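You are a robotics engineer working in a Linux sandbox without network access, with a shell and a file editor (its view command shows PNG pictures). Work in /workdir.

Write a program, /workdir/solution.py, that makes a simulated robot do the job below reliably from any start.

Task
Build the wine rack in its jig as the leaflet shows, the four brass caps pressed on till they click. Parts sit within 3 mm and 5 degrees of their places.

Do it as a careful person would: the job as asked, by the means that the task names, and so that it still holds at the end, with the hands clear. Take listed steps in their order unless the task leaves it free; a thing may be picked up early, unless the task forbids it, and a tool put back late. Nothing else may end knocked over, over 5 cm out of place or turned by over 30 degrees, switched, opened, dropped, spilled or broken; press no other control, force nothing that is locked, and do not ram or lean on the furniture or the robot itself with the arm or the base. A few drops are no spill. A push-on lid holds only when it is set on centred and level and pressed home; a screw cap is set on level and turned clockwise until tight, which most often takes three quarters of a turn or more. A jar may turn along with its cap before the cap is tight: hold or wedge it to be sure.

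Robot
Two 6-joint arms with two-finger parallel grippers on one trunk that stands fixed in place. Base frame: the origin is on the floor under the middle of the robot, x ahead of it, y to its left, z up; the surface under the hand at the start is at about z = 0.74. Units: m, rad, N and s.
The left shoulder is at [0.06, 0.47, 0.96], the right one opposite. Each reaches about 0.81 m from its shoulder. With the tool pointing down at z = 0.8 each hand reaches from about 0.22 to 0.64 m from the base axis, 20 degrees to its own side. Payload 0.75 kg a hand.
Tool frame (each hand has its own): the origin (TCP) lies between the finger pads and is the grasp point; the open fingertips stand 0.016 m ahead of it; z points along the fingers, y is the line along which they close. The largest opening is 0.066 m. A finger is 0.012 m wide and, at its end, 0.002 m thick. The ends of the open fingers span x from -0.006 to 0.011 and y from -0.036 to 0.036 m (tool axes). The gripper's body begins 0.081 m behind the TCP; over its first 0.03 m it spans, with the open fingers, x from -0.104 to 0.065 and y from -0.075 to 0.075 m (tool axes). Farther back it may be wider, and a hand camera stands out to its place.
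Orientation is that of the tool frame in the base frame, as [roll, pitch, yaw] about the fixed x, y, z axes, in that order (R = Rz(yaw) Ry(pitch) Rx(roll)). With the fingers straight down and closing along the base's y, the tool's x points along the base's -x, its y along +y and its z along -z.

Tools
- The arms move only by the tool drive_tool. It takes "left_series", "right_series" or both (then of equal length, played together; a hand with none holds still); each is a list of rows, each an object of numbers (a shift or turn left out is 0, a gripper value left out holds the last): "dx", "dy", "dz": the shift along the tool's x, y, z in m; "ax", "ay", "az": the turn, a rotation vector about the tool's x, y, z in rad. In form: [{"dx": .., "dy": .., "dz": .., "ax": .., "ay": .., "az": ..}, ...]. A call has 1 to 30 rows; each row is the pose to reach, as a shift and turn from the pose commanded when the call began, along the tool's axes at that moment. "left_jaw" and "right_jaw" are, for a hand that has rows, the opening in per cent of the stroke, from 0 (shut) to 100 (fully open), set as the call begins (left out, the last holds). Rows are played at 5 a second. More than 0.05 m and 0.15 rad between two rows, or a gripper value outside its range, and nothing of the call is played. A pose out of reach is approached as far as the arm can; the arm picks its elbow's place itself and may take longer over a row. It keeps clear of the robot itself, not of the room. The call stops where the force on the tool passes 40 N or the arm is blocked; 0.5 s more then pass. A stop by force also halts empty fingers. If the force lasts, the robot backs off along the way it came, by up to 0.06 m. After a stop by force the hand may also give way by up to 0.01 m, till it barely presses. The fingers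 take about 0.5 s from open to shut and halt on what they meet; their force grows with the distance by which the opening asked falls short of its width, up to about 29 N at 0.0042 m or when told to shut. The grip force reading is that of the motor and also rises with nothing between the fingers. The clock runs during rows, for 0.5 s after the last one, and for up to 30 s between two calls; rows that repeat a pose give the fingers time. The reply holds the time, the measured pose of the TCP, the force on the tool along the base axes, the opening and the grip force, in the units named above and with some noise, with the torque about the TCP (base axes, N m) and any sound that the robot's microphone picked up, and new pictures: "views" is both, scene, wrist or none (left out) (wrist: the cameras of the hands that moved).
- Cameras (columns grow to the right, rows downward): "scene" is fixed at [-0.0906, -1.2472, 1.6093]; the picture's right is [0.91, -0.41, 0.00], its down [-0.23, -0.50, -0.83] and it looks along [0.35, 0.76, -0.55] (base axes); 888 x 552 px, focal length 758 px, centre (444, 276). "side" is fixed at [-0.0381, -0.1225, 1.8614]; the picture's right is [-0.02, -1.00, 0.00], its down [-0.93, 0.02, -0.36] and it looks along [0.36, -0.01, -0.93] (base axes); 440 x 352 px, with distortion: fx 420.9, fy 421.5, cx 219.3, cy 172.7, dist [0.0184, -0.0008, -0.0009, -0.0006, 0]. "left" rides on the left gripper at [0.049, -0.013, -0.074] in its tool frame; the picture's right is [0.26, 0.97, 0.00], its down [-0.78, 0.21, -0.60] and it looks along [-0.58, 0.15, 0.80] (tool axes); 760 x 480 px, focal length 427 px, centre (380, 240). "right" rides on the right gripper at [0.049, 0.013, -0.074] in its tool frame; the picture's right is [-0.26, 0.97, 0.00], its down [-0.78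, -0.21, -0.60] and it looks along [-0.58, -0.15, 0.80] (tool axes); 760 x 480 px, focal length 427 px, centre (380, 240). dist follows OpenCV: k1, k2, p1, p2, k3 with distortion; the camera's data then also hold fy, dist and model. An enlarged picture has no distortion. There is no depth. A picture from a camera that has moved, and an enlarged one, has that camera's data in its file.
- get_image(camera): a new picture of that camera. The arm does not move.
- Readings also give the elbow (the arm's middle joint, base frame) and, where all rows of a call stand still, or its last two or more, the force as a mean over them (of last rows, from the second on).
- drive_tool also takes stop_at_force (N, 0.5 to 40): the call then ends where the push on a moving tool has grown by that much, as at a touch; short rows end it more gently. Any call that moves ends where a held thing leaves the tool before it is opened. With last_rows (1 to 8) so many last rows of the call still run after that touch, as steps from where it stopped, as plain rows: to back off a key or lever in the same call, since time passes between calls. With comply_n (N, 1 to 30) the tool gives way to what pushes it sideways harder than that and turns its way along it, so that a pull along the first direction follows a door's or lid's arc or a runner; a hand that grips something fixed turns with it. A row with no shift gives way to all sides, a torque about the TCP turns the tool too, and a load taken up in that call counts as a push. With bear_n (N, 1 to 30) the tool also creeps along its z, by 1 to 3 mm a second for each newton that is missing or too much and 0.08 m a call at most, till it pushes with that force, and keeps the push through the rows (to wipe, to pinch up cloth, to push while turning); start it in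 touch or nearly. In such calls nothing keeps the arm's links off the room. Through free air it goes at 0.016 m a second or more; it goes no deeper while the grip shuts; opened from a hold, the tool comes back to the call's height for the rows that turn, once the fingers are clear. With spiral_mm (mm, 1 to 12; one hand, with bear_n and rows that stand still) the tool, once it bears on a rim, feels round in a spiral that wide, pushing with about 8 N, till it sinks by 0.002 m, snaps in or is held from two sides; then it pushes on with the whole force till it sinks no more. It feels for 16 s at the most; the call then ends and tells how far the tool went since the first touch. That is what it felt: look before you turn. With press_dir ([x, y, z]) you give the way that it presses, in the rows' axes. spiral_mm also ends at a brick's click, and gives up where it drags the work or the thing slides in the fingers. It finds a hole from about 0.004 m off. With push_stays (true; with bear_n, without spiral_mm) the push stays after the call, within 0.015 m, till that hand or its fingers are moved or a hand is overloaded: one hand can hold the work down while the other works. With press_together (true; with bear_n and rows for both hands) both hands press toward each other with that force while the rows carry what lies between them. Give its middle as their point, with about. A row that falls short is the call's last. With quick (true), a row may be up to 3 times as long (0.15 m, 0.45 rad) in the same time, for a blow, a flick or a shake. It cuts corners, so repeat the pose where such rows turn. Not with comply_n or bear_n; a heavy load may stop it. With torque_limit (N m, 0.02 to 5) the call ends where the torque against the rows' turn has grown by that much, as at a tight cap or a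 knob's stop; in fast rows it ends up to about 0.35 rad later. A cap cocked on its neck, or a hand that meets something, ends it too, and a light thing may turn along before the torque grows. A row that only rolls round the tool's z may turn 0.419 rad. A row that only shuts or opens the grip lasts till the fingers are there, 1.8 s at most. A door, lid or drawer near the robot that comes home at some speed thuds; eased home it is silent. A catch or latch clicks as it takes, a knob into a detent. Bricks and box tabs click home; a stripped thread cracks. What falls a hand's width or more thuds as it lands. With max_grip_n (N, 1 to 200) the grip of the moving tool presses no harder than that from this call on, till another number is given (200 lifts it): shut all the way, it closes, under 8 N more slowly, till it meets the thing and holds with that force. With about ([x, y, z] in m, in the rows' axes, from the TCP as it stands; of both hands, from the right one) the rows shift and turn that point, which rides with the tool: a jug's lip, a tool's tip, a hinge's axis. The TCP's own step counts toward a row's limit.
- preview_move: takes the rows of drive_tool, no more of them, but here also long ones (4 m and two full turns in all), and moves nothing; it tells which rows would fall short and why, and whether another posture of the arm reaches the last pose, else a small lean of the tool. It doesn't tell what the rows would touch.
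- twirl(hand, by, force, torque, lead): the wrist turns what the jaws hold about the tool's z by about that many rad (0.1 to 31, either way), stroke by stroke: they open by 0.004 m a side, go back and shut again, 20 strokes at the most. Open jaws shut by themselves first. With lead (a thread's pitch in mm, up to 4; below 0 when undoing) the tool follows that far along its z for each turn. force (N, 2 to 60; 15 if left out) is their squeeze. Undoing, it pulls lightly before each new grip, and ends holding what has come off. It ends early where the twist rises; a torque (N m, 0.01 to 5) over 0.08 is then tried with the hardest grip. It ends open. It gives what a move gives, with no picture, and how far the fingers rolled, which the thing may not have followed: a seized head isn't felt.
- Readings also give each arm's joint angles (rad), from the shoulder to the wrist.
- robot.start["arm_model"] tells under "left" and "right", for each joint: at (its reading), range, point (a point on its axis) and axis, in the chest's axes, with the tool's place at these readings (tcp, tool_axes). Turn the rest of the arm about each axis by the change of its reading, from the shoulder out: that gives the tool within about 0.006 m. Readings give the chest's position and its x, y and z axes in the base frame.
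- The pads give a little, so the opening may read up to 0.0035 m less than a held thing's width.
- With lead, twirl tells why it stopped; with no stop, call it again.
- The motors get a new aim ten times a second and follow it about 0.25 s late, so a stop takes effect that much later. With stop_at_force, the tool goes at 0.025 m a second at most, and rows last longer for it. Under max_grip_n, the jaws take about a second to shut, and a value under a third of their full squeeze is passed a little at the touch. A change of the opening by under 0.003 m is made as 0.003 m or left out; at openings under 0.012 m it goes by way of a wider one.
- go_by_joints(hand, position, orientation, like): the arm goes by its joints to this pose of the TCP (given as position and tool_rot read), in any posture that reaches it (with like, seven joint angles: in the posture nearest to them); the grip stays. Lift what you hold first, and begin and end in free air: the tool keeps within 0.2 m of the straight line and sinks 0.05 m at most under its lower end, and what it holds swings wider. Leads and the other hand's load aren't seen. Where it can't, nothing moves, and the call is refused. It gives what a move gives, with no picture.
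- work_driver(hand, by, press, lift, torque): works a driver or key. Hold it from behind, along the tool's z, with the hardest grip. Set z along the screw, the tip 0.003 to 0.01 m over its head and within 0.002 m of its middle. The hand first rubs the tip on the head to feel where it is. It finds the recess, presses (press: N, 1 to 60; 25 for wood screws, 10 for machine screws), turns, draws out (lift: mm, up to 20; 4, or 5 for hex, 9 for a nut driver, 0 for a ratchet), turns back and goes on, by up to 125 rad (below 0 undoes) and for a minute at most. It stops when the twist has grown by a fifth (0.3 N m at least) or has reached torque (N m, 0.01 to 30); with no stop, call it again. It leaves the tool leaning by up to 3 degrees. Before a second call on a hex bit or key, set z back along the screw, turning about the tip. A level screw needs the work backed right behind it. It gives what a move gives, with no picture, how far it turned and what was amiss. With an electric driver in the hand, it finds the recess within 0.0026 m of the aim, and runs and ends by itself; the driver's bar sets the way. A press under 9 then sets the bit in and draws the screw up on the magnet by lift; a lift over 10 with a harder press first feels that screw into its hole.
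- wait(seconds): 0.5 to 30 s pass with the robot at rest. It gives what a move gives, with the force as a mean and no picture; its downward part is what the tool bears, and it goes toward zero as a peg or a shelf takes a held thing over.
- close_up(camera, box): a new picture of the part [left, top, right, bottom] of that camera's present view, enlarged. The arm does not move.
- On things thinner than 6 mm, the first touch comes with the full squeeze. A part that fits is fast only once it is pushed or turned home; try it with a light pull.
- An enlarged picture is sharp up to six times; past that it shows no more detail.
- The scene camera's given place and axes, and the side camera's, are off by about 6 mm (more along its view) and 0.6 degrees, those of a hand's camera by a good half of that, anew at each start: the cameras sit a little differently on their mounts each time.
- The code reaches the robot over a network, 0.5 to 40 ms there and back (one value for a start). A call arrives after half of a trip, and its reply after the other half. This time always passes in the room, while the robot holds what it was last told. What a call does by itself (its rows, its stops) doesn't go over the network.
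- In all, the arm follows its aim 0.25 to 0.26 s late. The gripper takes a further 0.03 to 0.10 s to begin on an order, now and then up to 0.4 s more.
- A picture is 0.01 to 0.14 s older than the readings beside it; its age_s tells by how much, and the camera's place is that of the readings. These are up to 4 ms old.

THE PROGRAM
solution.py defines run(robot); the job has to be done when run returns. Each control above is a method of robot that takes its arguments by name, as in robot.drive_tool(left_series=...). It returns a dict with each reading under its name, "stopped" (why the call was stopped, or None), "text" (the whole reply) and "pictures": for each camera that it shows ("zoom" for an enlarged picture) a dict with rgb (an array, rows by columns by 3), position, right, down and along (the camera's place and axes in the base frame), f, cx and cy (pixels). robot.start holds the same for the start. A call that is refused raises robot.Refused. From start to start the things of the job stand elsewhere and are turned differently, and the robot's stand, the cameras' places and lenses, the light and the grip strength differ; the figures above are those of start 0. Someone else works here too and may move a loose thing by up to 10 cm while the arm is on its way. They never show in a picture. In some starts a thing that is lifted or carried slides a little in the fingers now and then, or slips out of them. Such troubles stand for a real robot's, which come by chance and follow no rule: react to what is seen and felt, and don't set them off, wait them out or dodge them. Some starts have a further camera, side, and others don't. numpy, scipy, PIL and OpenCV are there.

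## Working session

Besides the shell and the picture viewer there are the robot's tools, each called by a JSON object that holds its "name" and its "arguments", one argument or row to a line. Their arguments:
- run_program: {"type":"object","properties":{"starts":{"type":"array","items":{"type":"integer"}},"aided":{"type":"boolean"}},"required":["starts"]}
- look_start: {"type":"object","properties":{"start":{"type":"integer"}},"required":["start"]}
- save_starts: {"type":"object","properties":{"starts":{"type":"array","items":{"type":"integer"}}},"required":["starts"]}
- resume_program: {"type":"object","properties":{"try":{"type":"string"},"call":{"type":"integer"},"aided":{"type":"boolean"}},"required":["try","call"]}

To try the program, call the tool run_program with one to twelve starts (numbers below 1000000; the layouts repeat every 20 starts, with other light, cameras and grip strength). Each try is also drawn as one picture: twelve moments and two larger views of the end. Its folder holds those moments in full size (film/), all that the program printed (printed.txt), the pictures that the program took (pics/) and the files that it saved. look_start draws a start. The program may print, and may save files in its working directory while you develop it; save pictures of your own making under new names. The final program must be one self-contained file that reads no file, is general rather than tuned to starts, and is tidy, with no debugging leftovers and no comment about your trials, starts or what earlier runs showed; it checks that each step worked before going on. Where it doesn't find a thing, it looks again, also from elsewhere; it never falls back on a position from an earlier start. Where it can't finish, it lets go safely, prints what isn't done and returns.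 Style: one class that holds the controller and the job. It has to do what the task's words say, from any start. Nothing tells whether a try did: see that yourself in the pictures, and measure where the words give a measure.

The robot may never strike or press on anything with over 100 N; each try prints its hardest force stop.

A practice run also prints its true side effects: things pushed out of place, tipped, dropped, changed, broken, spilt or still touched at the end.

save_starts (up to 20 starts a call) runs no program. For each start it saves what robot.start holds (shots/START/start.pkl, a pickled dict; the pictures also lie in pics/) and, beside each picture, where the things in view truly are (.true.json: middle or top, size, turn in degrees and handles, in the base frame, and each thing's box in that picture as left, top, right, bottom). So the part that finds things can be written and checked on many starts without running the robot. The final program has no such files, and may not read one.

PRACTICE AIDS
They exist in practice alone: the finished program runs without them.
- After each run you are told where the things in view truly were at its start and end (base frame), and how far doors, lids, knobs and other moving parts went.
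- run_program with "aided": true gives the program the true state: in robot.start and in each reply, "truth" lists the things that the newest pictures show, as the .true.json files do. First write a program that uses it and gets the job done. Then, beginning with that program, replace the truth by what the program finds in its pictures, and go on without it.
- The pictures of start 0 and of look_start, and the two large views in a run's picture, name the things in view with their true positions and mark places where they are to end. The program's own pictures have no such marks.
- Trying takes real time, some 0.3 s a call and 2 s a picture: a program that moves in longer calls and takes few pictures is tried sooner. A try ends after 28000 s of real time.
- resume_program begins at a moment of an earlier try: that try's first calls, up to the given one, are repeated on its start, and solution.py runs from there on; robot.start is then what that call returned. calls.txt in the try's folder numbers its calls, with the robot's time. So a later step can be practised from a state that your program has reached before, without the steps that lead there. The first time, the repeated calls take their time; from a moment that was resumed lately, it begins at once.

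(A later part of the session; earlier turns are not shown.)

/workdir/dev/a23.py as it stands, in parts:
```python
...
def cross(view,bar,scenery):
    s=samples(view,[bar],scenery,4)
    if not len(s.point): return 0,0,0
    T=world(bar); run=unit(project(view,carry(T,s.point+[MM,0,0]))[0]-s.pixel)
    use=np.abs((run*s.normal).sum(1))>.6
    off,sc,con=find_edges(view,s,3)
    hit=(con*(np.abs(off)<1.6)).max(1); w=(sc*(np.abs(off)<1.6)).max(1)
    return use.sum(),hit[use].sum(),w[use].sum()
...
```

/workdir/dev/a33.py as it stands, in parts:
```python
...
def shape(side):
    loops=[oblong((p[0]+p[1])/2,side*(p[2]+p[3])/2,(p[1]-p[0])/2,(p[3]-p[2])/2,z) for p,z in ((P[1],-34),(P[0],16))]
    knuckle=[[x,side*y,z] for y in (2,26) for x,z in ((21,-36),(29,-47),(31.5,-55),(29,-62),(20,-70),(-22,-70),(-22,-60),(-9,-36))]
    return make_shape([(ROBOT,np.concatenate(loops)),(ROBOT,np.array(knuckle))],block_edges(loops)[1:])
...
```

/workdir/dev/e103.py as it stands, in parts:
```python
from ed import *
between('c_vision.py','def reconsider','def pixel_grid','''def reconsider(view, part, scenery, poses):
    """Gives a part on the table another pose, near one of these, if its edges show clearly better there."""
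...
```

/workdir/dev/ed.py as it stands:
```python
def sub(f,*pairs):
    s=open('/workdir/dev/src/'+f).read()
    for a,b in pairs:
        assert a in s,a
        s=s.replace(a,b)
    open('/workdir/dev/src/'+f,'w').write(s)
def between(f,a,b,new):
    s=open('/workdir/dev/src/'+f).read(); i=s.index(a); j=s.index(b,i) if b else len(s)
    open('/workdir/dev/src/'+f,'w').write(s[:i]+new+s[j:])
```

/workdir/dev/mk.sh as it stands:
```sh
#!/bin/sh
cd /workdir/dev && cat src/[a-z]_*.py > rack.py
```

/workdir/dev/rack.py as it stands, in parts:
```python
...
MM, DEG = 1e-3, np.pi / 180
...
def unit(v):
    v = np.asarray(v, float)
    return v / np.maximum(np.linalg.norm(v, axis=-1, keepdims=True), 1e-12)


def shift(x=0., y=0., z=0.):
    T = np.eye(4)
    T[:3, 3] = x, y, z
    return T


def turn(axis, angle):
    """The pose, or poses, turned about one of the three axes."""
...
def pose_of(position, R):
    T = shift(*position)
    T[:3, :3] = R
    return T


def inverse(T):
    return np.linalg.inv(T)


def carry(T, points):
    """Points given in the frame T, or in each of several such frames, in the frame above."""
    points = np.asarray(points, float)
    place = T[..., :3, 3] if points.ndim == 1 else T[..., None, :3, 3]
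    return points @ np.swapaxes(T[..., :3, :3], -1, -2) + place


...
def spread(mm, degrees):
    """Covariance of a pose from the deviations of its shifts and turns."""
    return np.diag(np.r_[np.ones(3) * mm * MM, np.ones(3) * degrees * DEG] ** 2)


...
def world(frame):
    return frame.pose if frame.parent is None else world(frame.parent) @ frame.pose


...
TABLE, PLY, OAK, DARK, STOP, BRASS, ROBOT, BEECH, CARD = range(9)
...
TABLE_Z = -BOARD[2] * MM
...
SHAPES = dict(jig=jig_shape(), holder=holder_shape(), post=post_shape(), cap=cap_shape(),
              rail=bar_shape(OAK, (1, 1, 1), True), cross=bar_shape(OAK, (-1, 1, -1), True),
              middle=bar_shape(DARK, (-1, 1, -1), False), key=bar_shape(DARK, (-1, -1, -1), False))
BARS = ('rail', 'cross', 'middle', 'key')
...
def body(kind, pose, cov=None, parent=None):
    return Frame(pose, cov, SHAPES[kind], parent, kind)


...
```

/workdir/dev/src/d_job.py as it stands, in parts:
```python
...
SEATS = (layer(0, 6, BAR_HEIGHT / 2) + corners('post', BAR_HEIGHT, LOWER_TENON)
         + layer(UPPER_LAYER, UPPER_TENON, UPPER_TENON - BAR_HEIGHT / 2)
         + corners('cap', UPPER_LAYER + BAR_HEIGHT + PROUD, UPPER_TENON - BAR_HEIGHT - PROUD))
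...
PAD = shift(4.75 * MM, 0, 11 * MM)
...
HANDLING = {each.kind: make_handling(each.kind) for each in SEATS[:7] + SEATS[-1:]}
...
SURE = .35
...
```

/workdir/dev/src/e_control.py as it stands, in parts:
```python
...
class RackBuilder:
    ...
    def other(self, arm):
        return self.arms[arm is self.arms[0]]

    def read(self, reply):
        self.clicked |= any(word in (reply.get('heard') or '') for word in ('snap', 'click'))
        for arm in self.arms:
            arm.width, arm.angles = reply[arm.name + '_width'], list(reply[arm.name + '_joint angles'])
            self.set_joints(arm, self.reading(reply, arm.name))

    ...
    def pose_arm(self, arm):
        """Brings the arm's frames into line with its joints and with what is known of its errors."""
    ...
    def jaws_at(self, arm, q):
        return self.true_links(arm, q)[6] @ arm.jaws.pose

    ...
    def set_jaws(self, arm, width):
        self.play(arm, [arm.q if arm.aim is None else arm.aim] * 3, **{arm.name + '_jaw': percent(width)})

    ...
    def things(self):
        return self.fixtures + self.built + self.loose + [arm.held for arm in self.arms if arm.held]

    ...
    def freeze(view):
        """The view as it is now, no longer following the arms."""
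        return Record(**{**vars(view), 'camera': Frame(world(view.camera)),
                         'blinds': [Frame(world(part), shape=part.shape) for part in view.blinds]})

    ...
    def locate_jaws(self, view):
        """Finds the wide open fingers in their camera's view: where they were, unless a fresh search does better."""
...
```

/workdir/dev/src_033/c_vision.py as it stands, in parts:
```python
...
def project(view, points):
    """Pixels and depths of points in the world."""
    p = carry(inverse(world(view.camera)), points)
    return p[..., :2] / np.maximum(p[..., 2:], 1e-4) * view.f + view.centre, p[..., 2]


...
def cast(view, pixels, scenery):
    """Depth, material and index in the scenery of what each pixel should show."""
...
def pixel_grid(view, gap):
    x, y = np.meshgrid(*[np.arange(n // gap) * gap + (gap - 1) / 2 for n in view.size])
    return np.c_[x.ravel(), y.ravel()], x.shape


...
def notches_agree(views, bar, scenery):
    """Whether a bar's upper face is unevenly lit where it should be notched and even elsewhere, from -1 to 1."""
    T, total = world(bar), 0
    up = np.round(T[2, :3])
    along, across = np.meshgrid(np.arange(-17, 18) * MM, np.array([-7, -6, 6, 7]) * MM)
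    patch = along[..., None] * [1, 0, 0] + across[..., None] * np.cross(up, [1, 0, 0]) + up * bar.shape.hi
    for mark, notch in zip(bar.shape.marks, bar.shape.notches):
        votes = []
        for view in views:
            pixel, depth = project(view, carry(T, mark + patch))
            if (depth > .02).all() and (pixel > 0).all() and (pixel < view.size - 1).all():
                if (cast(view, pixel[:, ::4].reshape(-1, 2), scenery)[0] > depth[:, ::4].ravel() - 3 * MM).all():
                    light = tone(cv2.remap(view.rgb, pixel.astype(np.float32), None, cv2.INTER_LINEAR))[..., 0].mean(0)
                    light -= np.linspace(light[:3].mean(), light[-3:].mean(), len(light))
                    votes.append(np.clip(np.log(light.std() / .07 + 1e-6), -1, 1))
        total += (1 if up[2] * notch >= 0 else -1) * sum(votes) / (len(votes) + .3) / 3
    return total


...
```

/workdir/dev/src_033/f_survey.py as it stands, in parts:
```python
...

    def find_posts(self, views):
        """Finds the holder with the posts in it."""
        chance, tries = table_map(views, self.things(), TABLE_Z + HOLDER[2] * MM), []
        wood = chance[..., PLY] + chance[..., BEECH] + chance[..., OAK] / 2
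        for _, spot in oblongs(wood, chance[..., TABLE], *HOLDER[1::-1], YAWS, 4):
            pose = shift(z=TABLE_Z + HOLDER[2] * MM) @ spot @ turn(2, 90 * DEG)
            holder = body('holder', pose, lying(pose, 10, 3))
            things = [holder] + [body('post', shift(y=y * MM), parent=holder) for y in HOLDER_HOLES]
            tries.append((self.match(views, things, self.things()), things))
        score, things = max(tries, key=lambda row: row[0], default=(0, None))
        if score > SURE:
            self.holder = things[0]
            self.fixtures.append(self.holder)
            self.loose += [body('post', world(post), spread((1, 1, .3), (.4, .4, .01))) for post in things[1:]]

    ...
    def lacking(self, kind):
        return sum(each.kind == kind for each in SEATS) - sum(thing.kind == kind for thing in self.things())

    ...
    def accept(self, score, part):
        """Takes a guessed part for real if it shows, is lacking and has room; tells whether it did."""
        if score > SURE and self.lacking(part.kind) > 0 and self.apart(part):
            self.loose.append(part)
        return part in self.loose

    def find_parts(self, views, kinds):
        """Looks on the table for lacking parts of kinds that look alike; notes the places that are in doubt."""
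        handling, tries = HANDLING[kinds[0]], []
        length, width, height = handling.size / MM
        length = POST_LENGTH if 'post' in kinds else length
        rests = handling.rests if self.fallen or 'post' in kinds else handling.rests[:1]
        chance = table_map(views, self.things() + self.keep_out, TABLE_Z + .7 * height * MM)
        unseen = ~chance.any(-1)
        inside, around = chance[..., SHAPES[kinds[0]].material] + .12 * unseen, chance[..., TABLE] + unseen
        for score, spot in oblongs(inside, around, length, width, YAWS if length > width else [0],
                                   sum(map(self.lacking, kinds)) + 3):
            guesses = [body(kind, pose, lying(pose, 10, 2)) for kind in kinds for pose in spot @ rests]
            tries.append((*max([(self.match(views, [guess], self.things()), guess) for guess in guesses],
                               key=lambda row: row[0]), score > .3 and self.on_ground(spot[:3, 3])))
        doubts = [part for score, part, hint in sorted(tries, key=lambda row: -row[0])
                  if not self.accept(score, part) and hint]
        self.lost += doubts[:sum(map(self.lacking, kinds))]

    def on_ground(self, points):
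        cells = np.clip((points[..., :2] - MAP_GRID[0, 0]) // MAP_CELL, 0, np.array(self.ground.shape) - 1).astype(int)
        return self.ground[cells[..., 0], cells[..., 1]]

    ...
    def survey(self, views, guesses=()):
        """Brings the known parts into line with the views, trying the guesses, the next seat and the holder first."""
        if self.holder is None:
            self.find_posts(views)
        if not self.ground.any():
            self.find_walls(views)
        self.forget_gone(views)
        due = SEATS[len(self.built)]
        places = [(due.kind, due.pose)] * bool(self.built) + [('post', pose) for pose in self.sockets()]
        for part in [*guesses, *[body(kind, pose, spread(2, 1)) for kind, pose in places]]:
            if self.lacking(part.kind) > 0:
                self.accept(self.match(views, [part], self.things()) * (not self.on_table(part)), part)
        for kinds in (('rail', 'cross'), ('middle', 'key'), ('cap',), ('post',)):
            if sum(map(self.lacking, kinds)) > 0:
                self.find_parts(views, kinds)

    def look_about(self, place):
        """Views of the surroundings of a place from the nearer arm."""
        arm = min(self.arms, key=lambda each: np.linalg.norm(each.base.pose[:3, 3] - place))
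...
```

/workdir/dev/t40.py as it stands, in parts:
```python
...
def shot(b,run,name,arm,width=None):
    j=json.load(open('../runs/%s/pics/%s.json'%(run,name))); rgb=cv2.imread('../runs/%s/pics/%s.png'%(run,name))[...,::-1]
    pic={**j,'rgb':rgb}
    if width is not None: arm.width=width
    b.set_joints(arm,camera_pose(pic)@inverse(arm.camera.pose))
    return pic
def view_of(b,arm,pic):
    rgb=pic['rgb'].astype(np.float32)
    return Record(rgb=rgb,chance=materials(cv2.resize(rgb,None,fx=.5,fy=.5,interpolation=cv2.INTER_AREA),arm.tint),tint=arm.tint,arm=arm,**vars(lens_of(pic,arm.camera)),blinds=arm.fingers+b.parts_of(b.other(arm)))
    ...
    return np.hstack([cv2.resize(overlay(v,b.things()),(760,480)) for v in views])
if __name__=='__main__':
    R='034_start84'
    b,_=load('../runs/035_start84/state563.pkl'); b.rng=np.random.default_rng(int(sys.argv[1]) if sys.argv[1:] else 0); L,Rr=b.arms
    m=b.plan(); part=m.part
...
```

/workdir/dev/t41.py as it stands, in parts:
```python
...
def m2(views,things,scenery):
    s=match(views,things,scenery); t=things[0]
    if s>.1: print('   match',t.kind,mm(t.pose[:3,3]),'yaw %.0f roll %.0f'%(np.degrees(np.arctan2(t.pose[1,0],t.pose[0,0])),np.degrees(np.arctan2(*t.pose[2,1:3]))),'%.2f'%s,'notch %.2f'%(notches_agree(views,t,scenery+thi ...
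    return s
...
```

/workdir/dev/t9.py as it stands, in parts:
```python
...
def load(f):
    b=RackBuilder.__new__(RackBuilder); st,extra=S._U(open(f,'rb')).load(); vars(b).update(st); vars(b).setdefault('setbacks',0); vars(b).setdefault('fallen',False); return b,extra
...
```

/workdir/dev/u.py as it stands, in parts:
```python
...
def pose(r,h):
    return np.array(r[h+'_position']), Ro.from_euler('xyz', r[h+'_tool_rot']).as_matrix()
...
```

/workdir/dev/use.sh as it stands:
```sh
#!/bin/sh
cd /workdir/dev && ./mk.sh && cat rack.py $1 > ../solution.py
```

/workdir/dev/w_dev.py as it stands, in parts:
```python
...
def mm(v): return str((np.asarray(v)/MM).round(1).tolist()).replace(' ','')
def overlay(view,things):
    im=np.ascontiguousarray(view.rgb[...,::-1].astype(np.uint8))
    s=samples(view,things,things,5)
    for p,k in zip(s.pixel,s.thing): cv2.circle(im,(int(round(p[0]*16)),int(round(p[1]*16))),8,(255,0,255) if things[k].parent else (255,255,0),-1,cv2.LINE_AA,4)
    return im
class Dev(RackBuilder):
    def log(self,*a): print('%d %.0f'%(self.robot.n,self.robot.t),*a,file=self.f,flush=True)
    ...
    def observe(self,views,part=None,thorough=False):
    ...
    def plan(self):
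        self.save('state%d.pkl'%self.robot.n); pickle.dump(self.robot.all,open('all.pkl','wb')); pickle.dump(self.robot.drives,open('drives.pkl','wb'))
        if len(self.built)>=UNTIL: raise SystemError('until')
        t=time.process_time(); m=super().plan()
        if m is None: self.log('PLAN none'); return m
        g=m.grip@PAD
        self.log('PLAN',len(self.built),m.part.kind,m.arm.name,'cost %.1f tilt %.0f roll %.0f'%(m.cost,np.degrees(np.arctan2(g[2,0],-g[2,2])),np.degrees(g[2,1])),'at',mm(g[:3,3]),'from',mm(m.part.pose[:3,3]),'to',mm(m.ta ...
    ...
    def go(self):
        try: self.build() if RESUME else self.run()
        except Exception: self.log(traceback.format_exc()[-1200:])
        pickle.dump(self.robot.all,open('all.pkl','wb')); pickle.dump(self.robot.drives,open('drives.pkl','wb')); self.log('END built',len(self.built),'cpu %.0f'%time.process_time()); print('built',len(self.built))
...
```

```bash
cd /workdir/dev; cat > e108.py <<'E'
from ed import *
sub('c_vision.py',
("""    up = np.round(T[2, :3])
""","""    up = max(np.r_[np.eye(3)[1:], -np.eye(3)[1:]], key=lambda face: face @ T[2, :3])
"""))
s=open('src/c_vision.py').read().rstrip('\n')
s+='''


SPACE_CELL = 6 * MM
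SPACE = np.moveaxis(np.mgrid[-44:48, -108:109, -2:32], 0, -1) * SPACE_CELL


def space_map(views, scenery, material):
    """For each cell of space, how far the views tell of a material there that the scenery doesn't explain."""
    total, weights = np.zeros(SPACE.shape[:3]), 1
    for view in views:
        pixels, size = pixel_grid(view, 4)
        depth, expected, _ = [a.reshape(size) for a in cast(view, pixels, scenery)]
        vote = cv2.resize(view.chance[..., material], size[::-1], interpolation=cv2.INTER_AREA) - .35
        vote = np.where(cv2.dilate(np.uint8(expected == material), None), np.minimum(vote, .05), vote)
        pixel, distance = project(view, SPACE)
        column, row = np.moveaxis(np.clip(pixel / 4 + 1, 0, np.add(size[::-1], 1)).astype(int), -1, 0)
        shows = (distance > .05) & (distance < np.pad(depth, 1)[row, column])
        total, weights = total + shows * np.pad(vote, 1)[row, column], weights + shows
    return total / weights


def rods(space, length, count, rng):
    """The likeliest places in a map of space for a rod, best first: poses with x along it and y level."""
    cells, n, found = np.argwhere(space > .12), int(length * MM / SPACE_CELL), []
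    pairs = cells[rng.integers(len(cells), size=(2, 100000))] if len(cells) else np.zeros((2, 0, 3))
    apart = np.linalg.norm(pairs[1] - pairs[0], axis=1)
    first, second = pairs[:, (apart > n / 5) & (apart < n)][:, :20000]
    lines = first[:, None] + np.arange(-n, n)[:, None] * unit(second - first)[:, None]
    at = np.clip(np.round(lines) + 1, 0, np.add(space.shape, 1)).astype(int)
    sums = np.cumsum(np.pad(space, 1, constant_values=-1)[tuple(np.moveaxis(at, -1, 0))], 1)
    scores = (sums[:, n:] - sums[:, :n]) / n
    ends = lines[np.arange(len(lines))[:, None], scores.argmax(1)[:, None] + [1, n]] * SPACE_CELL + SPACE[0, 0, 0]
    scores, middles, along = scores.max(1), ends.mean(1), unit(second - first)
    while len(found) < count and scores.max(initial=0) > .03:
        k = scores.argmax()
        level = unit(np.cross([1e-3, 0, 1], along[k]))
        found.append(pose_of(middles[k], np.c_[along[k], level, np.cross(along[k], level)]))
        scores[(np.linalg.norm(middles - middles[k], axis=1) < .02) & (np.abs(along @ along[k]) > .99)] = 0
    return found


'''
open('src/c_vision.py','w').write(s)
sub('f_survey.py',
('''    def on_ground(self, points):''','''    def find_leaning(self, views, kinds):
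        """Looks for a lacking bar or post that has fallen onto other things."""
        handling, kinds = HANDLING[kinds[0]], [kind for kind in kinds if self.lacking(kind) > 0]
        space = space_map(views, self.things() + self.keep_out, SHAPES[kinds[0]].material)
        rests = shift(z=-TABLE_Z - handling.size[2] / 2) @ handling.rests
        attitudes = np.concatenate([turn(0, roll * DEG) @ rests for roll in (0, 30, -30)])
        guesses = [body(kind, axis @ attitude, spread(7, 5)) for kind in kinds for attitude in attitudes
                   for axis in rods(space, handling.size[0] / MM, 3, self.rng)]
        tries = [(self.match(views, [guess], self.things()), guess) for guess in guesses]
        for score, part in sorted(tries, key=lambda row: -row[0]):
            self.accept(score, part)

    def on_ground(self, points):'''),
("""                self.find_parts(views, kinds)
""","""                self.find_parts(views, kinds)
            if sum(map(self.lacking, kinds)) > 0 and self.fallen and 'cap' not in kinds:
                self.find_leaning(views, kinds)
"""))
sub('f_survey.py',("""        guesses = [body(kind, axis @ attitude, spread(7, 5)) for kind in kinds for attitude in attitudes
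                   for axis in rods(space, handling.size[0] / MM, 3, self.rng)]
""","""        guesses = [body(kind, axis @ attitude, spread(7, 5)) for axis in rods(space, handling.size[0] / MM, 3, self.rng)
                   for kind in kinds for attitude in attitudes]
"""))
E
python3 e108.py && ./use.sh w_dev.py; cat > t44.py <<'E'
from t40 import *
R='034_start84'
def prepare():
    b,_=load('../runs/035_start84/state563.pkl'); L,Rr=b.arms
    part=max([p for p in b.loose if p.kind=='cross'],key=lambda p:p.pose[1,3]); b.loose.remove(part); b.fallen=True; b.lost=[]
    return b
rest=np.array([.15,-.45,2.1,0,1.3,0])
def frozen(b,R,names):
    views=[]; L,Rr=b.arms
    for n in names:
        arm=L if 'left' in n else Rr; o=b.other(arm); o.q=rest*[1 if o is Rr else -1,1,1,1,1,1]; b.pose_arm(o)
        v=view_of(b,arm,shot(b,R,n,arm,.066)); b.locate_jaws(v); ok=b.observe([v]); views.append(b.freeze(v))
    return views
def chatty(b,least=.25):
    match=b.match
    def m2(views,things,scenery):
        s=match(views,things,scenery); t=things[0]
        if s>least: print('   match',t.kind,mm(t.pose[:3,3]),'yaw %.0f pitch %.0f roll %.0f'%(np.degrees(np.arctan2(t.pose[1,0],t.pose[0,0])),np.degrees(np.arcsin(t.pose[2,0])),np.degrees(np.arctan2(*t.pose[2,1:3]))),'%.2f'%s,'notch %.2f'%(notches_agree(views,t,scenery+things) if t.kind in BARS else 0),b.apart(t))
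        return s
    b.match=m2
def top(space): return cv2.resize(np.uint8(np.clip(space.max(2)*500,0,255))[::-1,::-1],(1520,640),interpolation=0)[...,None].repeat(3,2)
if __name__=='__main__':
    b=prepare(); chatty(b)
    v=frozen(b,R,['597_left','600_left','603_left'])
    t=time.time(); sp=space_map(v,b.things()+b.keep_out,OAK); print(time.time()-t,(sp>.12).sum())
    t=time.time(); rs=rods(sp,252,3,b.rng); print(time.time()-t,[(mm(T[:3,3]),T[:3,0].round(2)) for T in rs])
    t=time.time(); b.find_leaning(v,('rail','cross')); print(time.time()-t,[(p.kind,mm(p.pose[:3,3])) for p in b.loose if p.kind=='cross'])
    cv2.imwrite('m1.png',np.vstack([top(sp),np.hstack([overlay(x,b.things()) for x in v[:2]])]))
    m=b.plan(); g=m.grip@PAD; print(m.arm.name,m.cost,mm(g[:3,3]),mm(m.target.pose[:3,3]))
E
python3 t44.py
```

```text
0.6031420230865479 4818
0.47629308700561523 [('[-14.1,128.7,65.6]', array([-0.73, -0.23,  0.64])), ('[-27.5,126.1,81.6]', array([-0.8 , -0.26,  0.54])), ('[-1.1,123.8,82.9]', array([-0.61, -0.32,  0.73]))]
   match cross [-9.7,123.9,77.3] yaw -160 pitch 45 roll -1 0.32 notch 0.44 True
   match cross [-23.6,120.9,78.5] yaw -160 pitch 38 roll -15 0.79 notch 0.86 True
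   match cross [-11.9,125.0,68.2] yaw -160 pitch 39 roll 78 0.30 notch -0.03 True
   match cross [-11.4,125.2,68.0] yaw -160 pitch 39 roll 165 0.28 notch -0.45 True
   match cross [-12.2,124.8,68.3] yaw -160 pitch 39 roll -102 0.31 notch -0.06 True
   match cross [-9.8,123.7,78.0] yaw -160 pitch 45 roll -1 0.32 notch 0.45 True
   match cross [-10.2,124.4,61.3] yaw -161 pitch 40 roll 8 0.29 notch 0.18 True
   match cross [-13.4,124.5,70.0] yaw -160 pitch 39 roll -15 0.50 notch 0.48 True
   match cross [-10.2,125.6,66.8] yaw -160 pitch 39 roll 79 0.31 notch -0.01 True
   match cross [-12.9,124.7,69.4] yaw -160 pitch 39 roll 165 0.29 notch -0.48 True
   match cross [-10.9,125.5,67.1] yaw -160 pitch 41 roll -110 0.28 notch -0.07 True
   match cross [-24.7,119.0,74.3] yaw 20 pitch -37 roll 3 0.35 notch 0.35 True
   match cross [-23.7,120.8,78.2] yaw 20 pitch -38 roll 102 0.33 notch -0.26 True
   match cross [-26.3,119.7,71.5] yaw 19 pitch -34 roll 169 0.26 notch 0.00 True
   match cross [-23.7,120.9,78.2] yaw 20 pitch -39 roll -80 0.32 notch -0.26 True
   match cross [-29.4,120.2,65.5] yaw 19 pitch -32 roll 17 0.31 notch 0.41 True
   match cross [-23.8,120.9,78.3] yaw 20 pitch -38 roll 104 0.32 notch -0.26 True
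   match cross [-24.1,121.1,77.8] yaw 19 pitch -38 roll -76 0.31 notch -0.26 True
   match cross [-27.4,119.6,68.7] yaw 19 pitch -34 roll 72 0.29 notch 0.44 True
   match cross [-27.5,119.7,68.5] yaw 19 pitch -33 roll 164 0.26 notch 0.16 True
   match cross [-29.9,119.1,64.0] yaw 19 pitch -31 roll -112 0.28 notch 0.34 True
8.98038363456726 [('cross', '[32.2,-279.3,-0.2]'), ('cross', '[-23.6,120.9,78.5]')]
right 0.4378757935091167 [34.0,0.0,1.1] [0.0,104.0,132.0]
```

View /workdir/dev/m1.png

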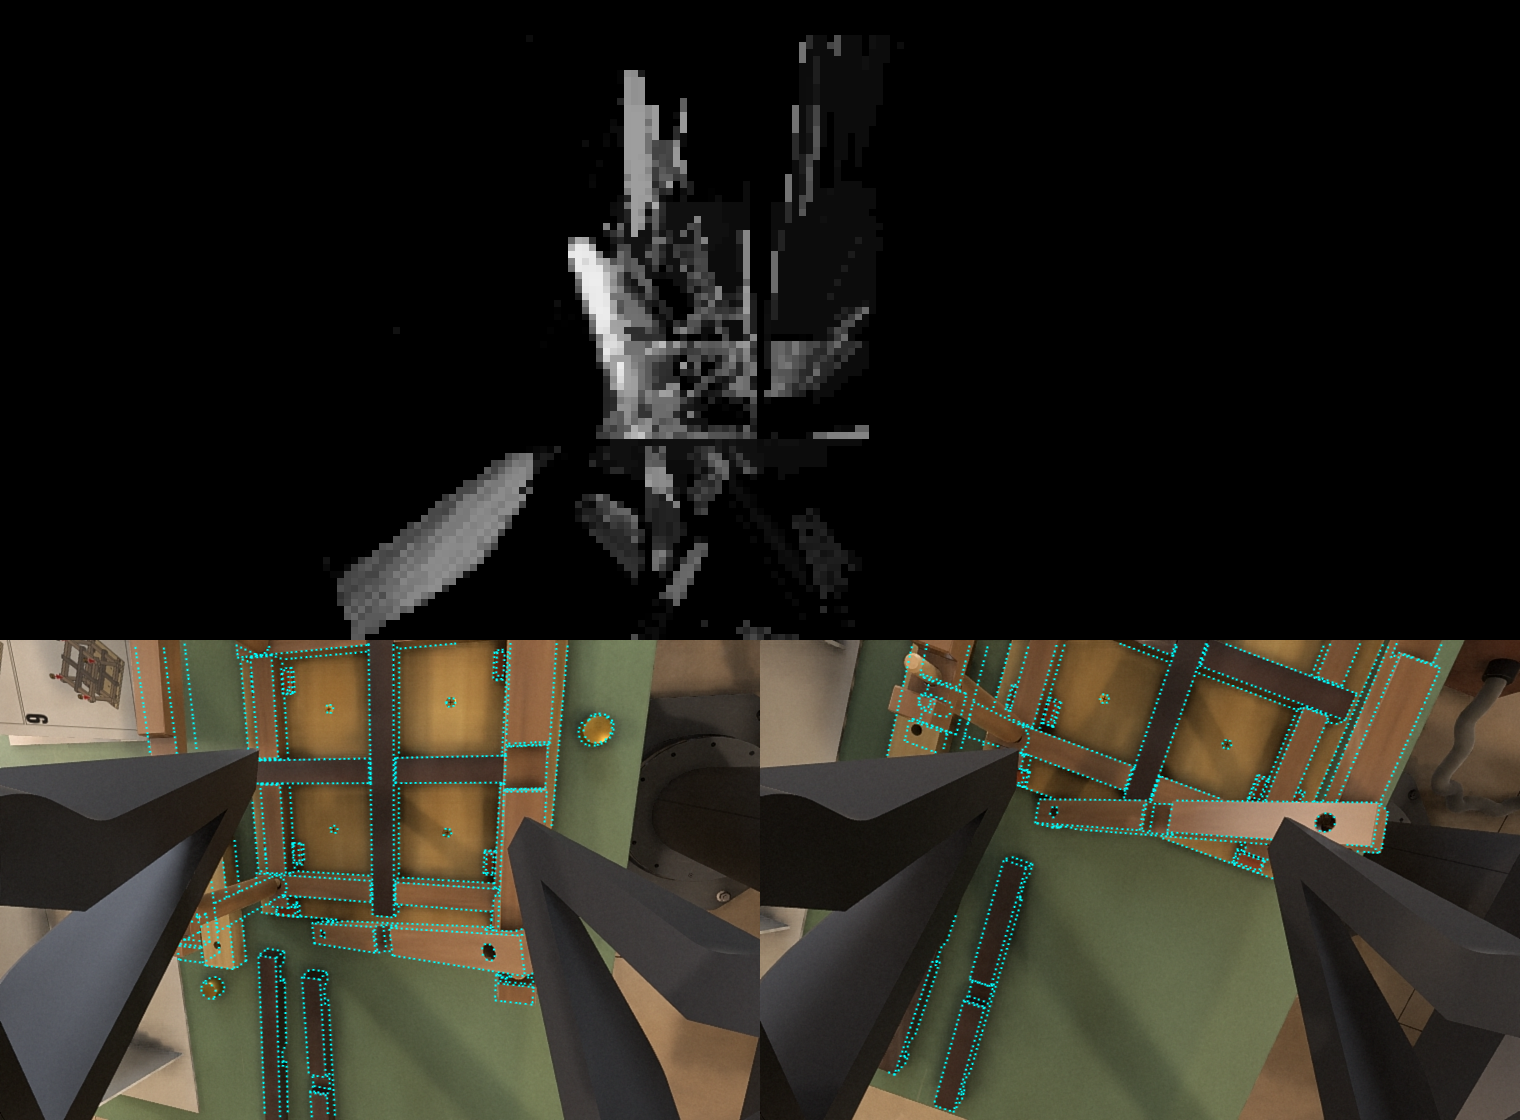

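```bash
cd /workdir/dev; cat > e109.py <<'E'
from ed import *
between('f_survey.py','    def find_leaning','    def on_ground','''    def find_leaning(self, views, kinds):
        """Looks for a lacking bar or post that has fallen onto other things."""
        handling, kinds, tries = HANDLING[kinds[0]], [kind for kind in kinds if self.lacking(kind) > 0], []
        space = space_map(views, self.things() + self.keep_out, SHAPES[kinds[0]].material)
        rests = shift(z=-TABLE_Z - handling.size[2] / 2) @ handling.rests
        for axis in rods(space, handling.size[0] / MM, 3, self.rng):
            _, rough = self.best_guess(views, [body(kinds[0], axis @ turn(0, roll * DEG) @ rests[0], spread(7, 5))
                                               for roll in (0, 20, -20, 40, -40)])
            axis = rough.pose @ inverse(rests[0])
            tries.append(self.best_guess(views, [body(kind, pose, spread(5, 3)) for kind in kinds
                                                 for x in (0, -15, 15) for pose in axis @ shift(x * MM) @ rests]))
        for score, part in sorted(tries, key=lambda row: -row[0]):
            if not self.accept(score - .1, part) and score > SURE and self.apart(part) and not self.lost:
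                self.lost.append(part)

''')
sub('f_survey.py',
("""            tries.append((*max([(self.match(views, [guess], self.things()), guess) for guess in guesses],
                               key=lambda row: row[0]), score > .3 and self.on_ground(spot[:3, 3])))
""","""            tries.append((*self.best_guess(views, guesses), score > .3 and self.on_ground(spot[:3, 3])))
"""),
("""    def find_posts(self, views):""",'''    def best_guess(self, views, guesses):
        """The score of the guessed part that matches the views best, and that part."""
        return max([(self.match(views, [guess], self.things()), guess) for guess in guesses], key=lambda row: row[0])

    def find_posts(self, views):'''))
E
python3 e109.py && ./use.sh w_dev.py; cat > t45.py <<'E'
from t44 import *
for names in (['597_left','600_left','603_left'],['606_left','609_left','621_left','624_left','631_right','649_right'],['816_left','819_left','822_left','835_left','841_right','859_right']):
  for seed in range(2):
    b=prepare(); b.rng=np.random.default_rng(seed); chatty(b,.6)
    v=frozen(b,R,names)
    t=time.time(); b.find_leaning(v,('rail','cross')); print(names[0],'%.0fs'%(time.time()-t),[(p.kind,mm(p.pose[:3,3])) for p in b.loose if p.kind=='cross'][1:],[mm(p.pose[:3,3]) for p in b.lost])
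E
python3 t45.py | awk '/match/{n++; if(n>2) next} !/match/{n=0} {print}'; cut -d' ' -f1 o1 | sort | uniq -c; grep -v ^ok o1
```

```text
   match cross [-23.6,120.9,78.5] yaw 20 pitch -38 roll 15 0.80 notch 0.86 True
   match cross [-23.6,120.9,78.5] yaw 20 pitch -38 roll 15 0.80 notch 0.86 True
597_left 14s [('cross', '[-23.6,120.9,78.5]')] []
   match cross [-23.6,120.9,78.5] yaw 20 pitch -38 roll 15 0.80 notch 0.86 True
   match cross [-23.6,120.9,78.6] yaw 20 pitch -38 roll 15 0.79 notch 0.86 True
597_left 12s [('cross', '[-23.6,120.9,78.5]')] []
   match cross [-23.6,120.7,78.8] yaw 20 pitch -38 roll 15 0.84 notch 0.59 True
   match cross [-23.5,120.7,78.8] yaw -160 pitch 38 roll -14 0.87 notch 0.73 True
606_left 15s [('cross', '[-23.5,120.7,78.8]')] []
   match cross [-23.5,120.7,78.8] yaw -160 pitch 38 roll -15 0.88 notch 0.73 True
   match cross [-24.0,120.5,79.2] yaw -160 pitch 39 roll -15 0.86 notch 0.73 True
606_left 14s [('cross', '[-23.5,120.7,78.8]')] []
   match cross [-17.8,111.8,76.7] yaw 27 pitch -39 roll -0 0.71 notch 0.65 True
   match cross [-18.0,111.7,76.9] yaw 27 pitch -39 roll -0 0.74 notch 0.65 True
816_left 11s [('cross', '[-18.0,111.7,76.9]')] []
   match cross [-18.0,111.7,76.9] yaw -153 pitch 39 roll 0 0.73 notch 0.65 True
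   match cross [-18.0,111.7,76.9] yaw -153 pitch 39 roll 0 0.73 notch 0.65 True
816_left 11s [('cross', '[-18.0,111.7,76.8]')] []
      2 ok
```

```bash
cd /workdir/dev; cat o1 | cut -c1-200; ps aux | grep t43 | head -3; cat w_dev.py > w_drop.py; cat >> w_drop.py <<'E'
class Drop(Dev):
    def follow(self,arm,path,**o):
        if not hasattr(self,'drops'):
            r=np.random.default_rng(int(abs(self.robot.start['left_joint angles'][0])*1e4+abs(self.robot.start['right_position'][1])*1e5))
            self.drops={int(k):r.uniform(.3,1) for k in (r.choice([1,2,3,4,5]),r.choice([6,7,8,9,10,11,10,11]),r.choice([12,13,14,15]))}; self.log('DROPS',self.drops)
        n=len(self.built)
        if arm.held and arm.held.kind==SEATS[n].kind and n in self.drops and np.linalg.norm(carry(self.jaws_at(arm,path[-1]),[0,0,0])[:2]-SEATS[n].pose[:2,3])<.1:
            k=max(2,int(self.drops.pop(n)*len(path)*.9))
            super().follow(arm,path[:k]); self.log('DROP',arm.held.kind,mm(world(arm.held)[:3,3]))
            self.set_jaws(arm,.04); self.set_jaws(arm,0)
            return False
        return super().follow(arm,path,**o)
KEEP=False
def run(robot): Drop(robot).go()
E
./use.sh w_drop.py; pkill -f t43.py
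```

```text
ok 27 start120 n0 rail [-99.1,-276.4] yaw 89 roll 180 | r [-136,-508] r125 2.9; r [-136,-508] r35 2.3; l*middle [-88,284] r0 1.8; r*cap [128,-172] r0 3.3; r seat 0.1 | 147s
ok 28 start83 n3 cross [22.9,-284.0] yaw 80 roll 270 | l*key [-160,116] r0 2.8; r [-136,-508] r-35 2.1; r seat 0.1 | 56s
agent    13479  0.0  0.0   4320  2636 ?        S    03:26   0:00 grep t43
```

{"name": "run_program", "arguments": {
  "starts": [101,102,103,104,105,106]
}}

```text
start 101: the program ran to its end; ended at 1981 s after 990 calls; force stops 0; side effects: none; picture: runs/036_start101/film.png
truly, at the start (base frame, m): oak rail middle [0.315, 0.161, 0.749], turned -94.0 degrees; oak rail middle [0.397, -0.435, 0.749], turned -88.0 degrees; oak cross bar middle [0.484, -0.424, 0.749], turned -88.0 degrees; oak cross bar middle [0.432, 0.197, 0.749], turned -92.0 degrees; dark cross bar middle [0.548, 0.226, 0.749], turned -83.0 degrees; dark key bar middle [0.649, -0.436, 0.749], turned -79.0 degrees; oak rail middle [0.376, 0.181, 0.749], turned -83.0 degrees; oak rail middle [0.315, -0.416, 0.749], turned -96.0 degrees; oak cross bar middle [0.438, -0.384, 0.749], turned -90.0 degrees; oak cross bar middle [0.488, 0.202, 0.749], turned -88.0 degrees; dark cross bar middle [0.554, -0.359, 0.749], turned -102.0 degrees; dark key bar middle [0.6, 0.213, 0.749], turned -91.0 degrees; oak post middle [0.648, 0.09, 0.819], turned 90.0 degrees; oak post middle [0.648, 0.04, 0.819], turned 90.0 degrees; oak post middle [0.648, -0.01, 0.819], turned 90.0 degrees; oak post middle [0.648, -0.06, 0.819], turned 90.0 degrees
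truly, at the end (base frame, m): oak rail middle [0.361, -0.085, 0.881], turned 90.0 degrees; oak rail middle [0.569, -0.086, 0.881], turned -90.0 degrees; oak cross bar middle [0.465, -0.19, 0.758], turned -180.0 degrees; oak cross bar middle [0.465, 0.019, 0.758], turned 0.0 degrees; dark cross bar middle [0.548, 0.226, 0.749], turned -83.0 degrees; dark key bar middle [0.465, -0.086, 0.758], turned 90.0 degrees; oak rail middle [0.361, -0.085, 0.758], turned 90.0 degrees; oak rail middle [0.569, -0.085, 0.758], turned 90.0 degrees; oak cross bar middle [0.351, -0.569, 0.749], turned -83.0 degrees; oak cross bar middle [0.465, 0.018, 0.881], turned 0.0 degrees; dark cross bar middle [0.464, -0.086, 0.758], turned 0.0 degrees; dark key bar middle [0.6, 0.213, 0.749], turned -91.0 degrees; oak post middle [0.569, 0.018, 0.824], turned 75.0 degrees; oak post middle [0.361, 0.018, 0.824], turned -15.0 degrees; oak post middle [0.361, -0.189, 0.824], turned 97.0 degrees; oak post middle [0.569, -0.19, 0.824], turned 166.0 degrees
Not done. Still to be fitted: cross, middle, key, cap, cap, cap, cap.
built 13

start 102: the program ran to its end; ended at 1864 s after 1036 calls; force stops 0; side effects: none; picture: runs/036_start102/film.png
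truly, at the start (base frame, m): oak rail middle [0.254, 0.346, 0.749], turned -92.0 degrees; oak rail middle [0.343, -0.333, 0.749], turned -87.0 degrees; oak cross bar middle [0.451, -0.259, 0.749], turned -89.0 degrees; oak cross bar middle [0.395, 0.339, 0.749], turned -87.0 degrees; dark cross bar middle [0.496, 0.304, 0.749], turned -91.0 degrees; dark key bar middle [0.536, -0.267, 0.749], turned -92.0 degrees; oak rail middle [0.321, 0.286, 0.749], turned -87.0 degrees; oak rail middle [0.272, -0.294, 0.749], turned -92.0 degrees; oak cross bar middle [0.408, -0.285, 0.749], turned -91.0 degrees; oak cross bar middle [0.449, 0.318, 0.749], turned -89.0 degrees; dark cross bar middle [0.496, -0.285, 0.749], turned -90.0 degrees; dark key bar middle [0.551, 0.313, 0.749], turned -94.0 degrees; oak post middle [0.598, 0.19, 0.819], turned 90.0 degrees; oak post middle [0.598, 0.14, 0.819], turned 90.0 degrees; oak post middle [0.598, 0.09, 0.819], turned 90.0 degrees; oak post middle [0.598, 0.04, 0.819], turned 90.0 degrees
truly, at the end (base frame, m): oak rail middle [0.519, 0.015, 0.881], turned -90.0 degrees; oak rail middle [0.311, 0.015, 0.881], turned 90.0 degrees; oak cross bar middle [0.415, -0.089, 0.758], turned -180.0 degrees; oak cross bar middle [0.415, 0.119, 0.881], turned -180.0 degrees; dark cross bar middle [0.415, 0.015, 0.758], turned 0.0 degrees; dark key bar middle [0.415, 0.015, 0.881], turned 90.0 degrees; oak rail middle [0.311, 0.015, 0.758], turned 90.0 degrees; oak rail middle [0.519, 0.015, 0.758], turned 90.0 degrees; oak cross bar middle [0.416, -0.089, 0.881], turned -180.0 degrees; oak cross bar middle [0.415, 0.119, 0.758], turned -180.0 degrees; dark cross bar middle [0.415, 0.015, 0.881], turned -180.0 degrees; dark key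 bar middle [0.415, 0.014, 0.758], turned -90.0 degrees; oak post middle [0.311, 0.118, 0.824], turned -31.0 degrees; oak post middle [0.519, 0.119, 0.824], turned 59.0 degrees; oak post middle [0.311, -0.09, 0.824], turned -15.0 degrees; oak post middle [0.519, -0.089, 0.824], turned 125.0 degrees
The rack is built; all caps have clicked.
built 20

start 103: the program ran to its end; ended at 1593 s after 906 calls; force stops 0; side effects: none; picture: runs/036_start103/film.png
truly, at the start (base frame, m): oak rail middle [0.332, 0.234, 0.749], turned -83.0 degrees; oak rail middle [0.378, -0.421, 0.749], turned -91.0 degrees; oak cross bar middle [0.481, -0.357, 0.749], turned -87.0 degrees; oak cross bar middle [0.448, 0.225, 0.749], turned -88.0 degrees; dark cross bar middle [0.544, 0.228, 0.749], turned -90.0 degrees; dark key bar middle [0.589, -0.411, 0.749], turned -90.0 degrees; oak rail middle [0.391, 0.217, 0.749], turned -87.0 degrees; oak rail middle [0.314, -0.398, 0.749], turned -94.0 degrees; oak cross bar middle [0.43, -0.36, 0.749], turned -86.0 degrees; oak cross bar middle [0.49, 0.199, 0.749], turned -89.0 degrees; dark cross bar middle [0.536, -0.403, 0.749], turned -89.0 degrees; dark key bar middle [0.639, 0.243, 0.749], turned -103.0 degrees; oak post middle [0.648, 0.09, 0.819], turned 90.0 degrees; oak post middle [0.648, 0.04, 0.819], turned 90.0 degrees; oak post middle [0.648, -0.01, 0.819], turned 90.0 degrees; oak post middle [0.648, -0.06, 0.819], turned 90.0 degrees
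truly, at the end (base frame, m): oak rail middle [0.361, -0.084, 0.881], turned -90.0 degrees; oak rail middle [0.569, -0.085, 0.881], turned -90.0 degrees; oak cross bar middle [0.465, -0.189, 0.758], turned 180.0 degrees; oak cross bar middle [0.465, 0.019, 0.881], turned 0.0 degrees; dark cross bar middle [0.465, -0.085, 0.881], turned 0.0 degrees; dark key bar middle [0.465, -0.084, 0.758], turned -90.0 degrees; oak rail middle [0.361, -0.085, 0.758], turned -90.0 degrees; oak rail middle [0.569, -0.085, 0.758], turned 90.0 degrees; oak cross bar middle [0.465, -0.188, 0.881], turned 180.0 degrees; oak cross bar middle [0.465, 0.019, 0.758], turned 0.0 degrees; dark cross bar middle [0.465, -0.085, 0.758], turned 180.0 degrees; dark key bar middle [0.465, -0.084, 0.881], turned -90.0 degrees; oak post middle [0.361, 0.02, 0.824], turned -34.0 degrees; oak post middle [0.569, 0.019, 0.824], turned 30.0 degrees; oak post middle [0.361, -0.188, 0.824], turned 31.0 degrees; oak post middle [0.569, -0.189, 0.824], turned 45.0 degrees
The rack is built; all caps have clicked.
built 20

start 104: the program ran to its end; ended at 1234 s after 706 calls; force stops 0; side effects: none; picture: runs/036_start104/film.png
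truly, at the start (base frame, m): oak rail middle [0.332, 0.237, 0.749], turned -96.0 degrees; oak rail middle [0.346, -0.399, 0.749], turned -89.0 degrees; oak cross bar middle [0.498, -0.364, 0.749], turned -89.0 degrees; oak cross bar middle [0.436, 0.207, 0.749], turned -95.0 degrees; dark cross bar middle [0.543, 0.242, 0.749], turned -89.0 degrees; dark key bar middle [0.596, -0.406, 0.749], turned -88.0 degrees; oak rail middle [0.385, 0.239, 0.749], turned -90.0 degrees; oak rail middle [0.292, -0.433, 0.749], turned 86.0 degrees; oak cross bar middle [0.418, -0.365, 0.749], turned -78.0 degrees; oak cross bar middle [0.495, 0.207, 0.749], turned -90.0 degrees; dark cross bar middle [0.545, -0.395, 0.749], turned -91.0 degrees; dark key bar middle [0.599, 0.225, 0.749], turned -93.0 degrees; oak post middle [0.648, 0.09, 0.819], turned 90.0 degrees; oak post middle [0.648, 0.04, 0.819], turned 90.0 degrees; oak post middle [0.648, -0.01, 0.819], turned 90.0 degrees; oak post middle [0.648, -0.06, 0.819], turned 90.0 degrees
truly, at the end (base frame, m): oak rail middle [0.361, -0.085, 0.758], turned 90.0 degrees; oak rail middle [0.569, -0.085, 0.758], turned 90.0 degrees; oak cross bar middle [0.498, -0.364, 0.749], turned -89.0 degrees; oak cross bar middle [0.464, 0.019, 0.758], turned -180.0 degrees; dark cross bar middle [0.543, 0.242, 0.749], turned -89.0 degrees; dark key bar middle [0.465, -0.084, 0.758], turned -90.0 degrees; oak rail middle [0.338, -0.616, 0.749], turned 91.0 degrees; oak rail middle [0.292, -0.433, 0.749], turned 86.0 degrees; oak cross bar middle [0.466, -0.189, 0.758], turned -180.0 degrees; oak cross bar middle [0.495, 0.207, 0.749], turned -90.0 degrees; dark cross bar middle [0.465, -0.085, 0.758], turned -180.0 degrees; dark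 key bar middle [0.599, 0.225, 0.749], turned -93.0 degrees; oak post middle [0.361, 0.019, 0.824], turned -30.0 degrees; oak post middle [0.57, -0.189, 0.824], turned 150.0 degrees; oak post middle [0.362, -0.189, 0.824], turned 31.0 degrees; oak post middle [0.668, -0.106, 0.75], turned -64.0 degrees
Not done. Still to be fitted: post, rail, rail, cross, cross, middle, key, cap, cap, cap, cap.
built 9

start 105: the program ran to its end; ended at 1978 s after 1089 calls; force stops 0; side effects: none; picture: runs/036_start105/film.png
truly, at the start (base frame, m): oak rail middle [0.252, 0.118, 0.749], turned -88.0 degrees; oak rail middle [0.346, -0.53, 0.749], turned -86.0 degrees; oak cross bar middle [0.44, -0.436, 0.749], turned -84.0 degrees; oak cross bar middle [0.381, 0.148, 0.749], turned -87.0 degrees; dark cross bar middle [0.496, 0.171, 0.749], turned -89.0 degrees; dark key bar middle [0.551, -0.462, 0.749], turned -91.0 degrees; oak rail middle [0.311, 0.136, 0.749], turned -85.0 degrees; oak rail middle [0.265, -0.351, 0.749], turned 93.0 degrees; oak cross bar middle [0.388, -0.434, 0.749], turned -90.0 degrees; oak cross bar middle [0.44, 0.162, 0.749], turned -85.0 degrees; dark cross bar middle [0.504, -0.46, 0.749], turned -88.0 degrees; dark key bar middle [0.537, 0.149, 0.749], turned -90.0 degrees; oak post middle [0.598, 0.04, 0.819], turned 90.0 degrees; oak post middle [0.598, -0.01, 0.819], turned 90.0 degrees; oak post middle [0.598, -0.06, 0.819], turned 90.0 degrees; oak post middle [0.598, -0.11, 0.819], turned 90.0 degrees
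truly, at the end (base frame, m): oak rail middle [0.312, -0.135, 0.881], turned -90.0 degrees; oak rail middle [0.52, -0.135, 0.881], turned -90.0 degrees; oak cross bar middle [0.416, -0.239, 0.758], turned 180.0 degrees; oak cross bar middle [0.415, -0.031, 0.758], turned 180.0 degrees; dark cross bar middle [0.416, -0.135, 0.881], turned 180.0 degrees; dark key bar middle [0.416, -0.135, 0.758], turned -90.0 degrees; oak rail middle [0.311, -0.135, 0.758], turned 90.0 degrees; oak rail middle [0.519, -0.135, 0.758], turned -90.0 degrees; oak cross bar middle [0.416, -0.239, 0.881], turned 180.0 degrees; oak cross bar middle [0.416, -0.031, 0.881], turned 0.0 degrees; dark cross bar middle [0.416, -0.135, 0.758], turned 180.0 degrees; dark key bar middle [0.416, -0.135, 0.881], turned 90.0 degrees; oak post middle [0.312, -0.031, 0.824], turned 14.0 degrees; oak post middle [0.52, -0.239, 0.824], turned 15.0 degrees; oak post middle [0.312, -0.239, 0.824], turned 3.0 degrees; oak post middle [0.52, -0.031, 0.824], turned 90.0 degrees
The rack is built; all caps have clicked.
built 20

start 106: the program ran to its end; ended at 2786 s after 1781 calls; force stops 0; side effects: none; picture: runs/036_start106/film.png
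truly, at the start (base frame, m): oak rail middle [0.273, 0.195, 0.749], turned -85.0 degrees; oak rail middle [0.338, -0.454, 0.749], turned -88.0 degrees; oak cross bar middle [0.435, -0.423, 0.749], turned -96.0 degrees; oak cross bar middle [0.391, 0.188, 0.749], turned -94.0 degrees; dark cross bar middle [0.502, 0.187, 0.749], turned -88.0 degrees; dark key bar middle [0.567, -0.454, 0.749], turned -90.0 degrees; oak rail middle [0.329, 0.147, 0.749], turned -89.0 degrees; oak rail middle [0.259, -0.446, 0.749], turned -89.0 degrees; oak cross bar middle [0.388, -0.434, 0.749], turned -90.0 degrees; oak cross bar middle [0.458, 0.158, 0.749], turned -89.0 degrees; dark cross bar middle [0.521, -0.454, 0.749], turned -89.0 degrees; dark key bar middle [0.548, 0.138, 0.749], turned -91.0 degrees; oak post middle [0.598, 0.04, 0.819], turned 90.0 degrees; oak post middle [0.598, -0.01, 0.819], turned 90.0 degrees; oak post middle [0.598, -0.06, 0.819], turned 90.0 degrees; oak post middle [0.598, -0.11, 0.819], turned 90.0 degrees
truly, at the end (base frame, m): oak rail middle [0.273, 0.195, 0.749], turned -85.0 degrees; oak rail middle [0.519, -0.135, 0.758], turned 90.0 degrees; oak cross bar middle [0.415, -0.239, 0.758], turned 180.0 degrees; oak cross bar middle [0.415, -0.031, 0.758], turned 0.0 degrees; dark cross bar middle [0.328, 0.148, 0.749], turned -90.0 degrees; dark key bar middle [0.415, -0.135, 0.758], turned -90.0 degrees; oak rail middle [0.311, -0.135, 0.758], turned 90.0 degrees; oak rail middle [0.259, -0.446, 0.749], turned -89.0 degrees; oak cross bar middle [0.388, -0.434, 0.749], turned -90.0 degrees; oak cross bar middle [0.422, -0.691, 0.749], turned -90.0 degrees; dark cross bar middle [0.415, -0.135, 0.758], turned 180.0 degrees; dark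 key bar middle [0.548, 0.138, 0.749], turned -91.0 degrees; oak post middle [0.311, -0.031, 0.824], turned 15.0 degrees; oak post middle [0.312, -0.239, 0.824], turned 19.0 degrees; oak post middle [0.256, -0.123, 0.75], turned 0.0 degrees; oak post middle [0.52, -0.239, 0.824], turned -30.0 degrees
Not done. Still to be fitted: post, rail, rail, cross, cross, middle, key, cap, cap, cap, cap.
built 9
```

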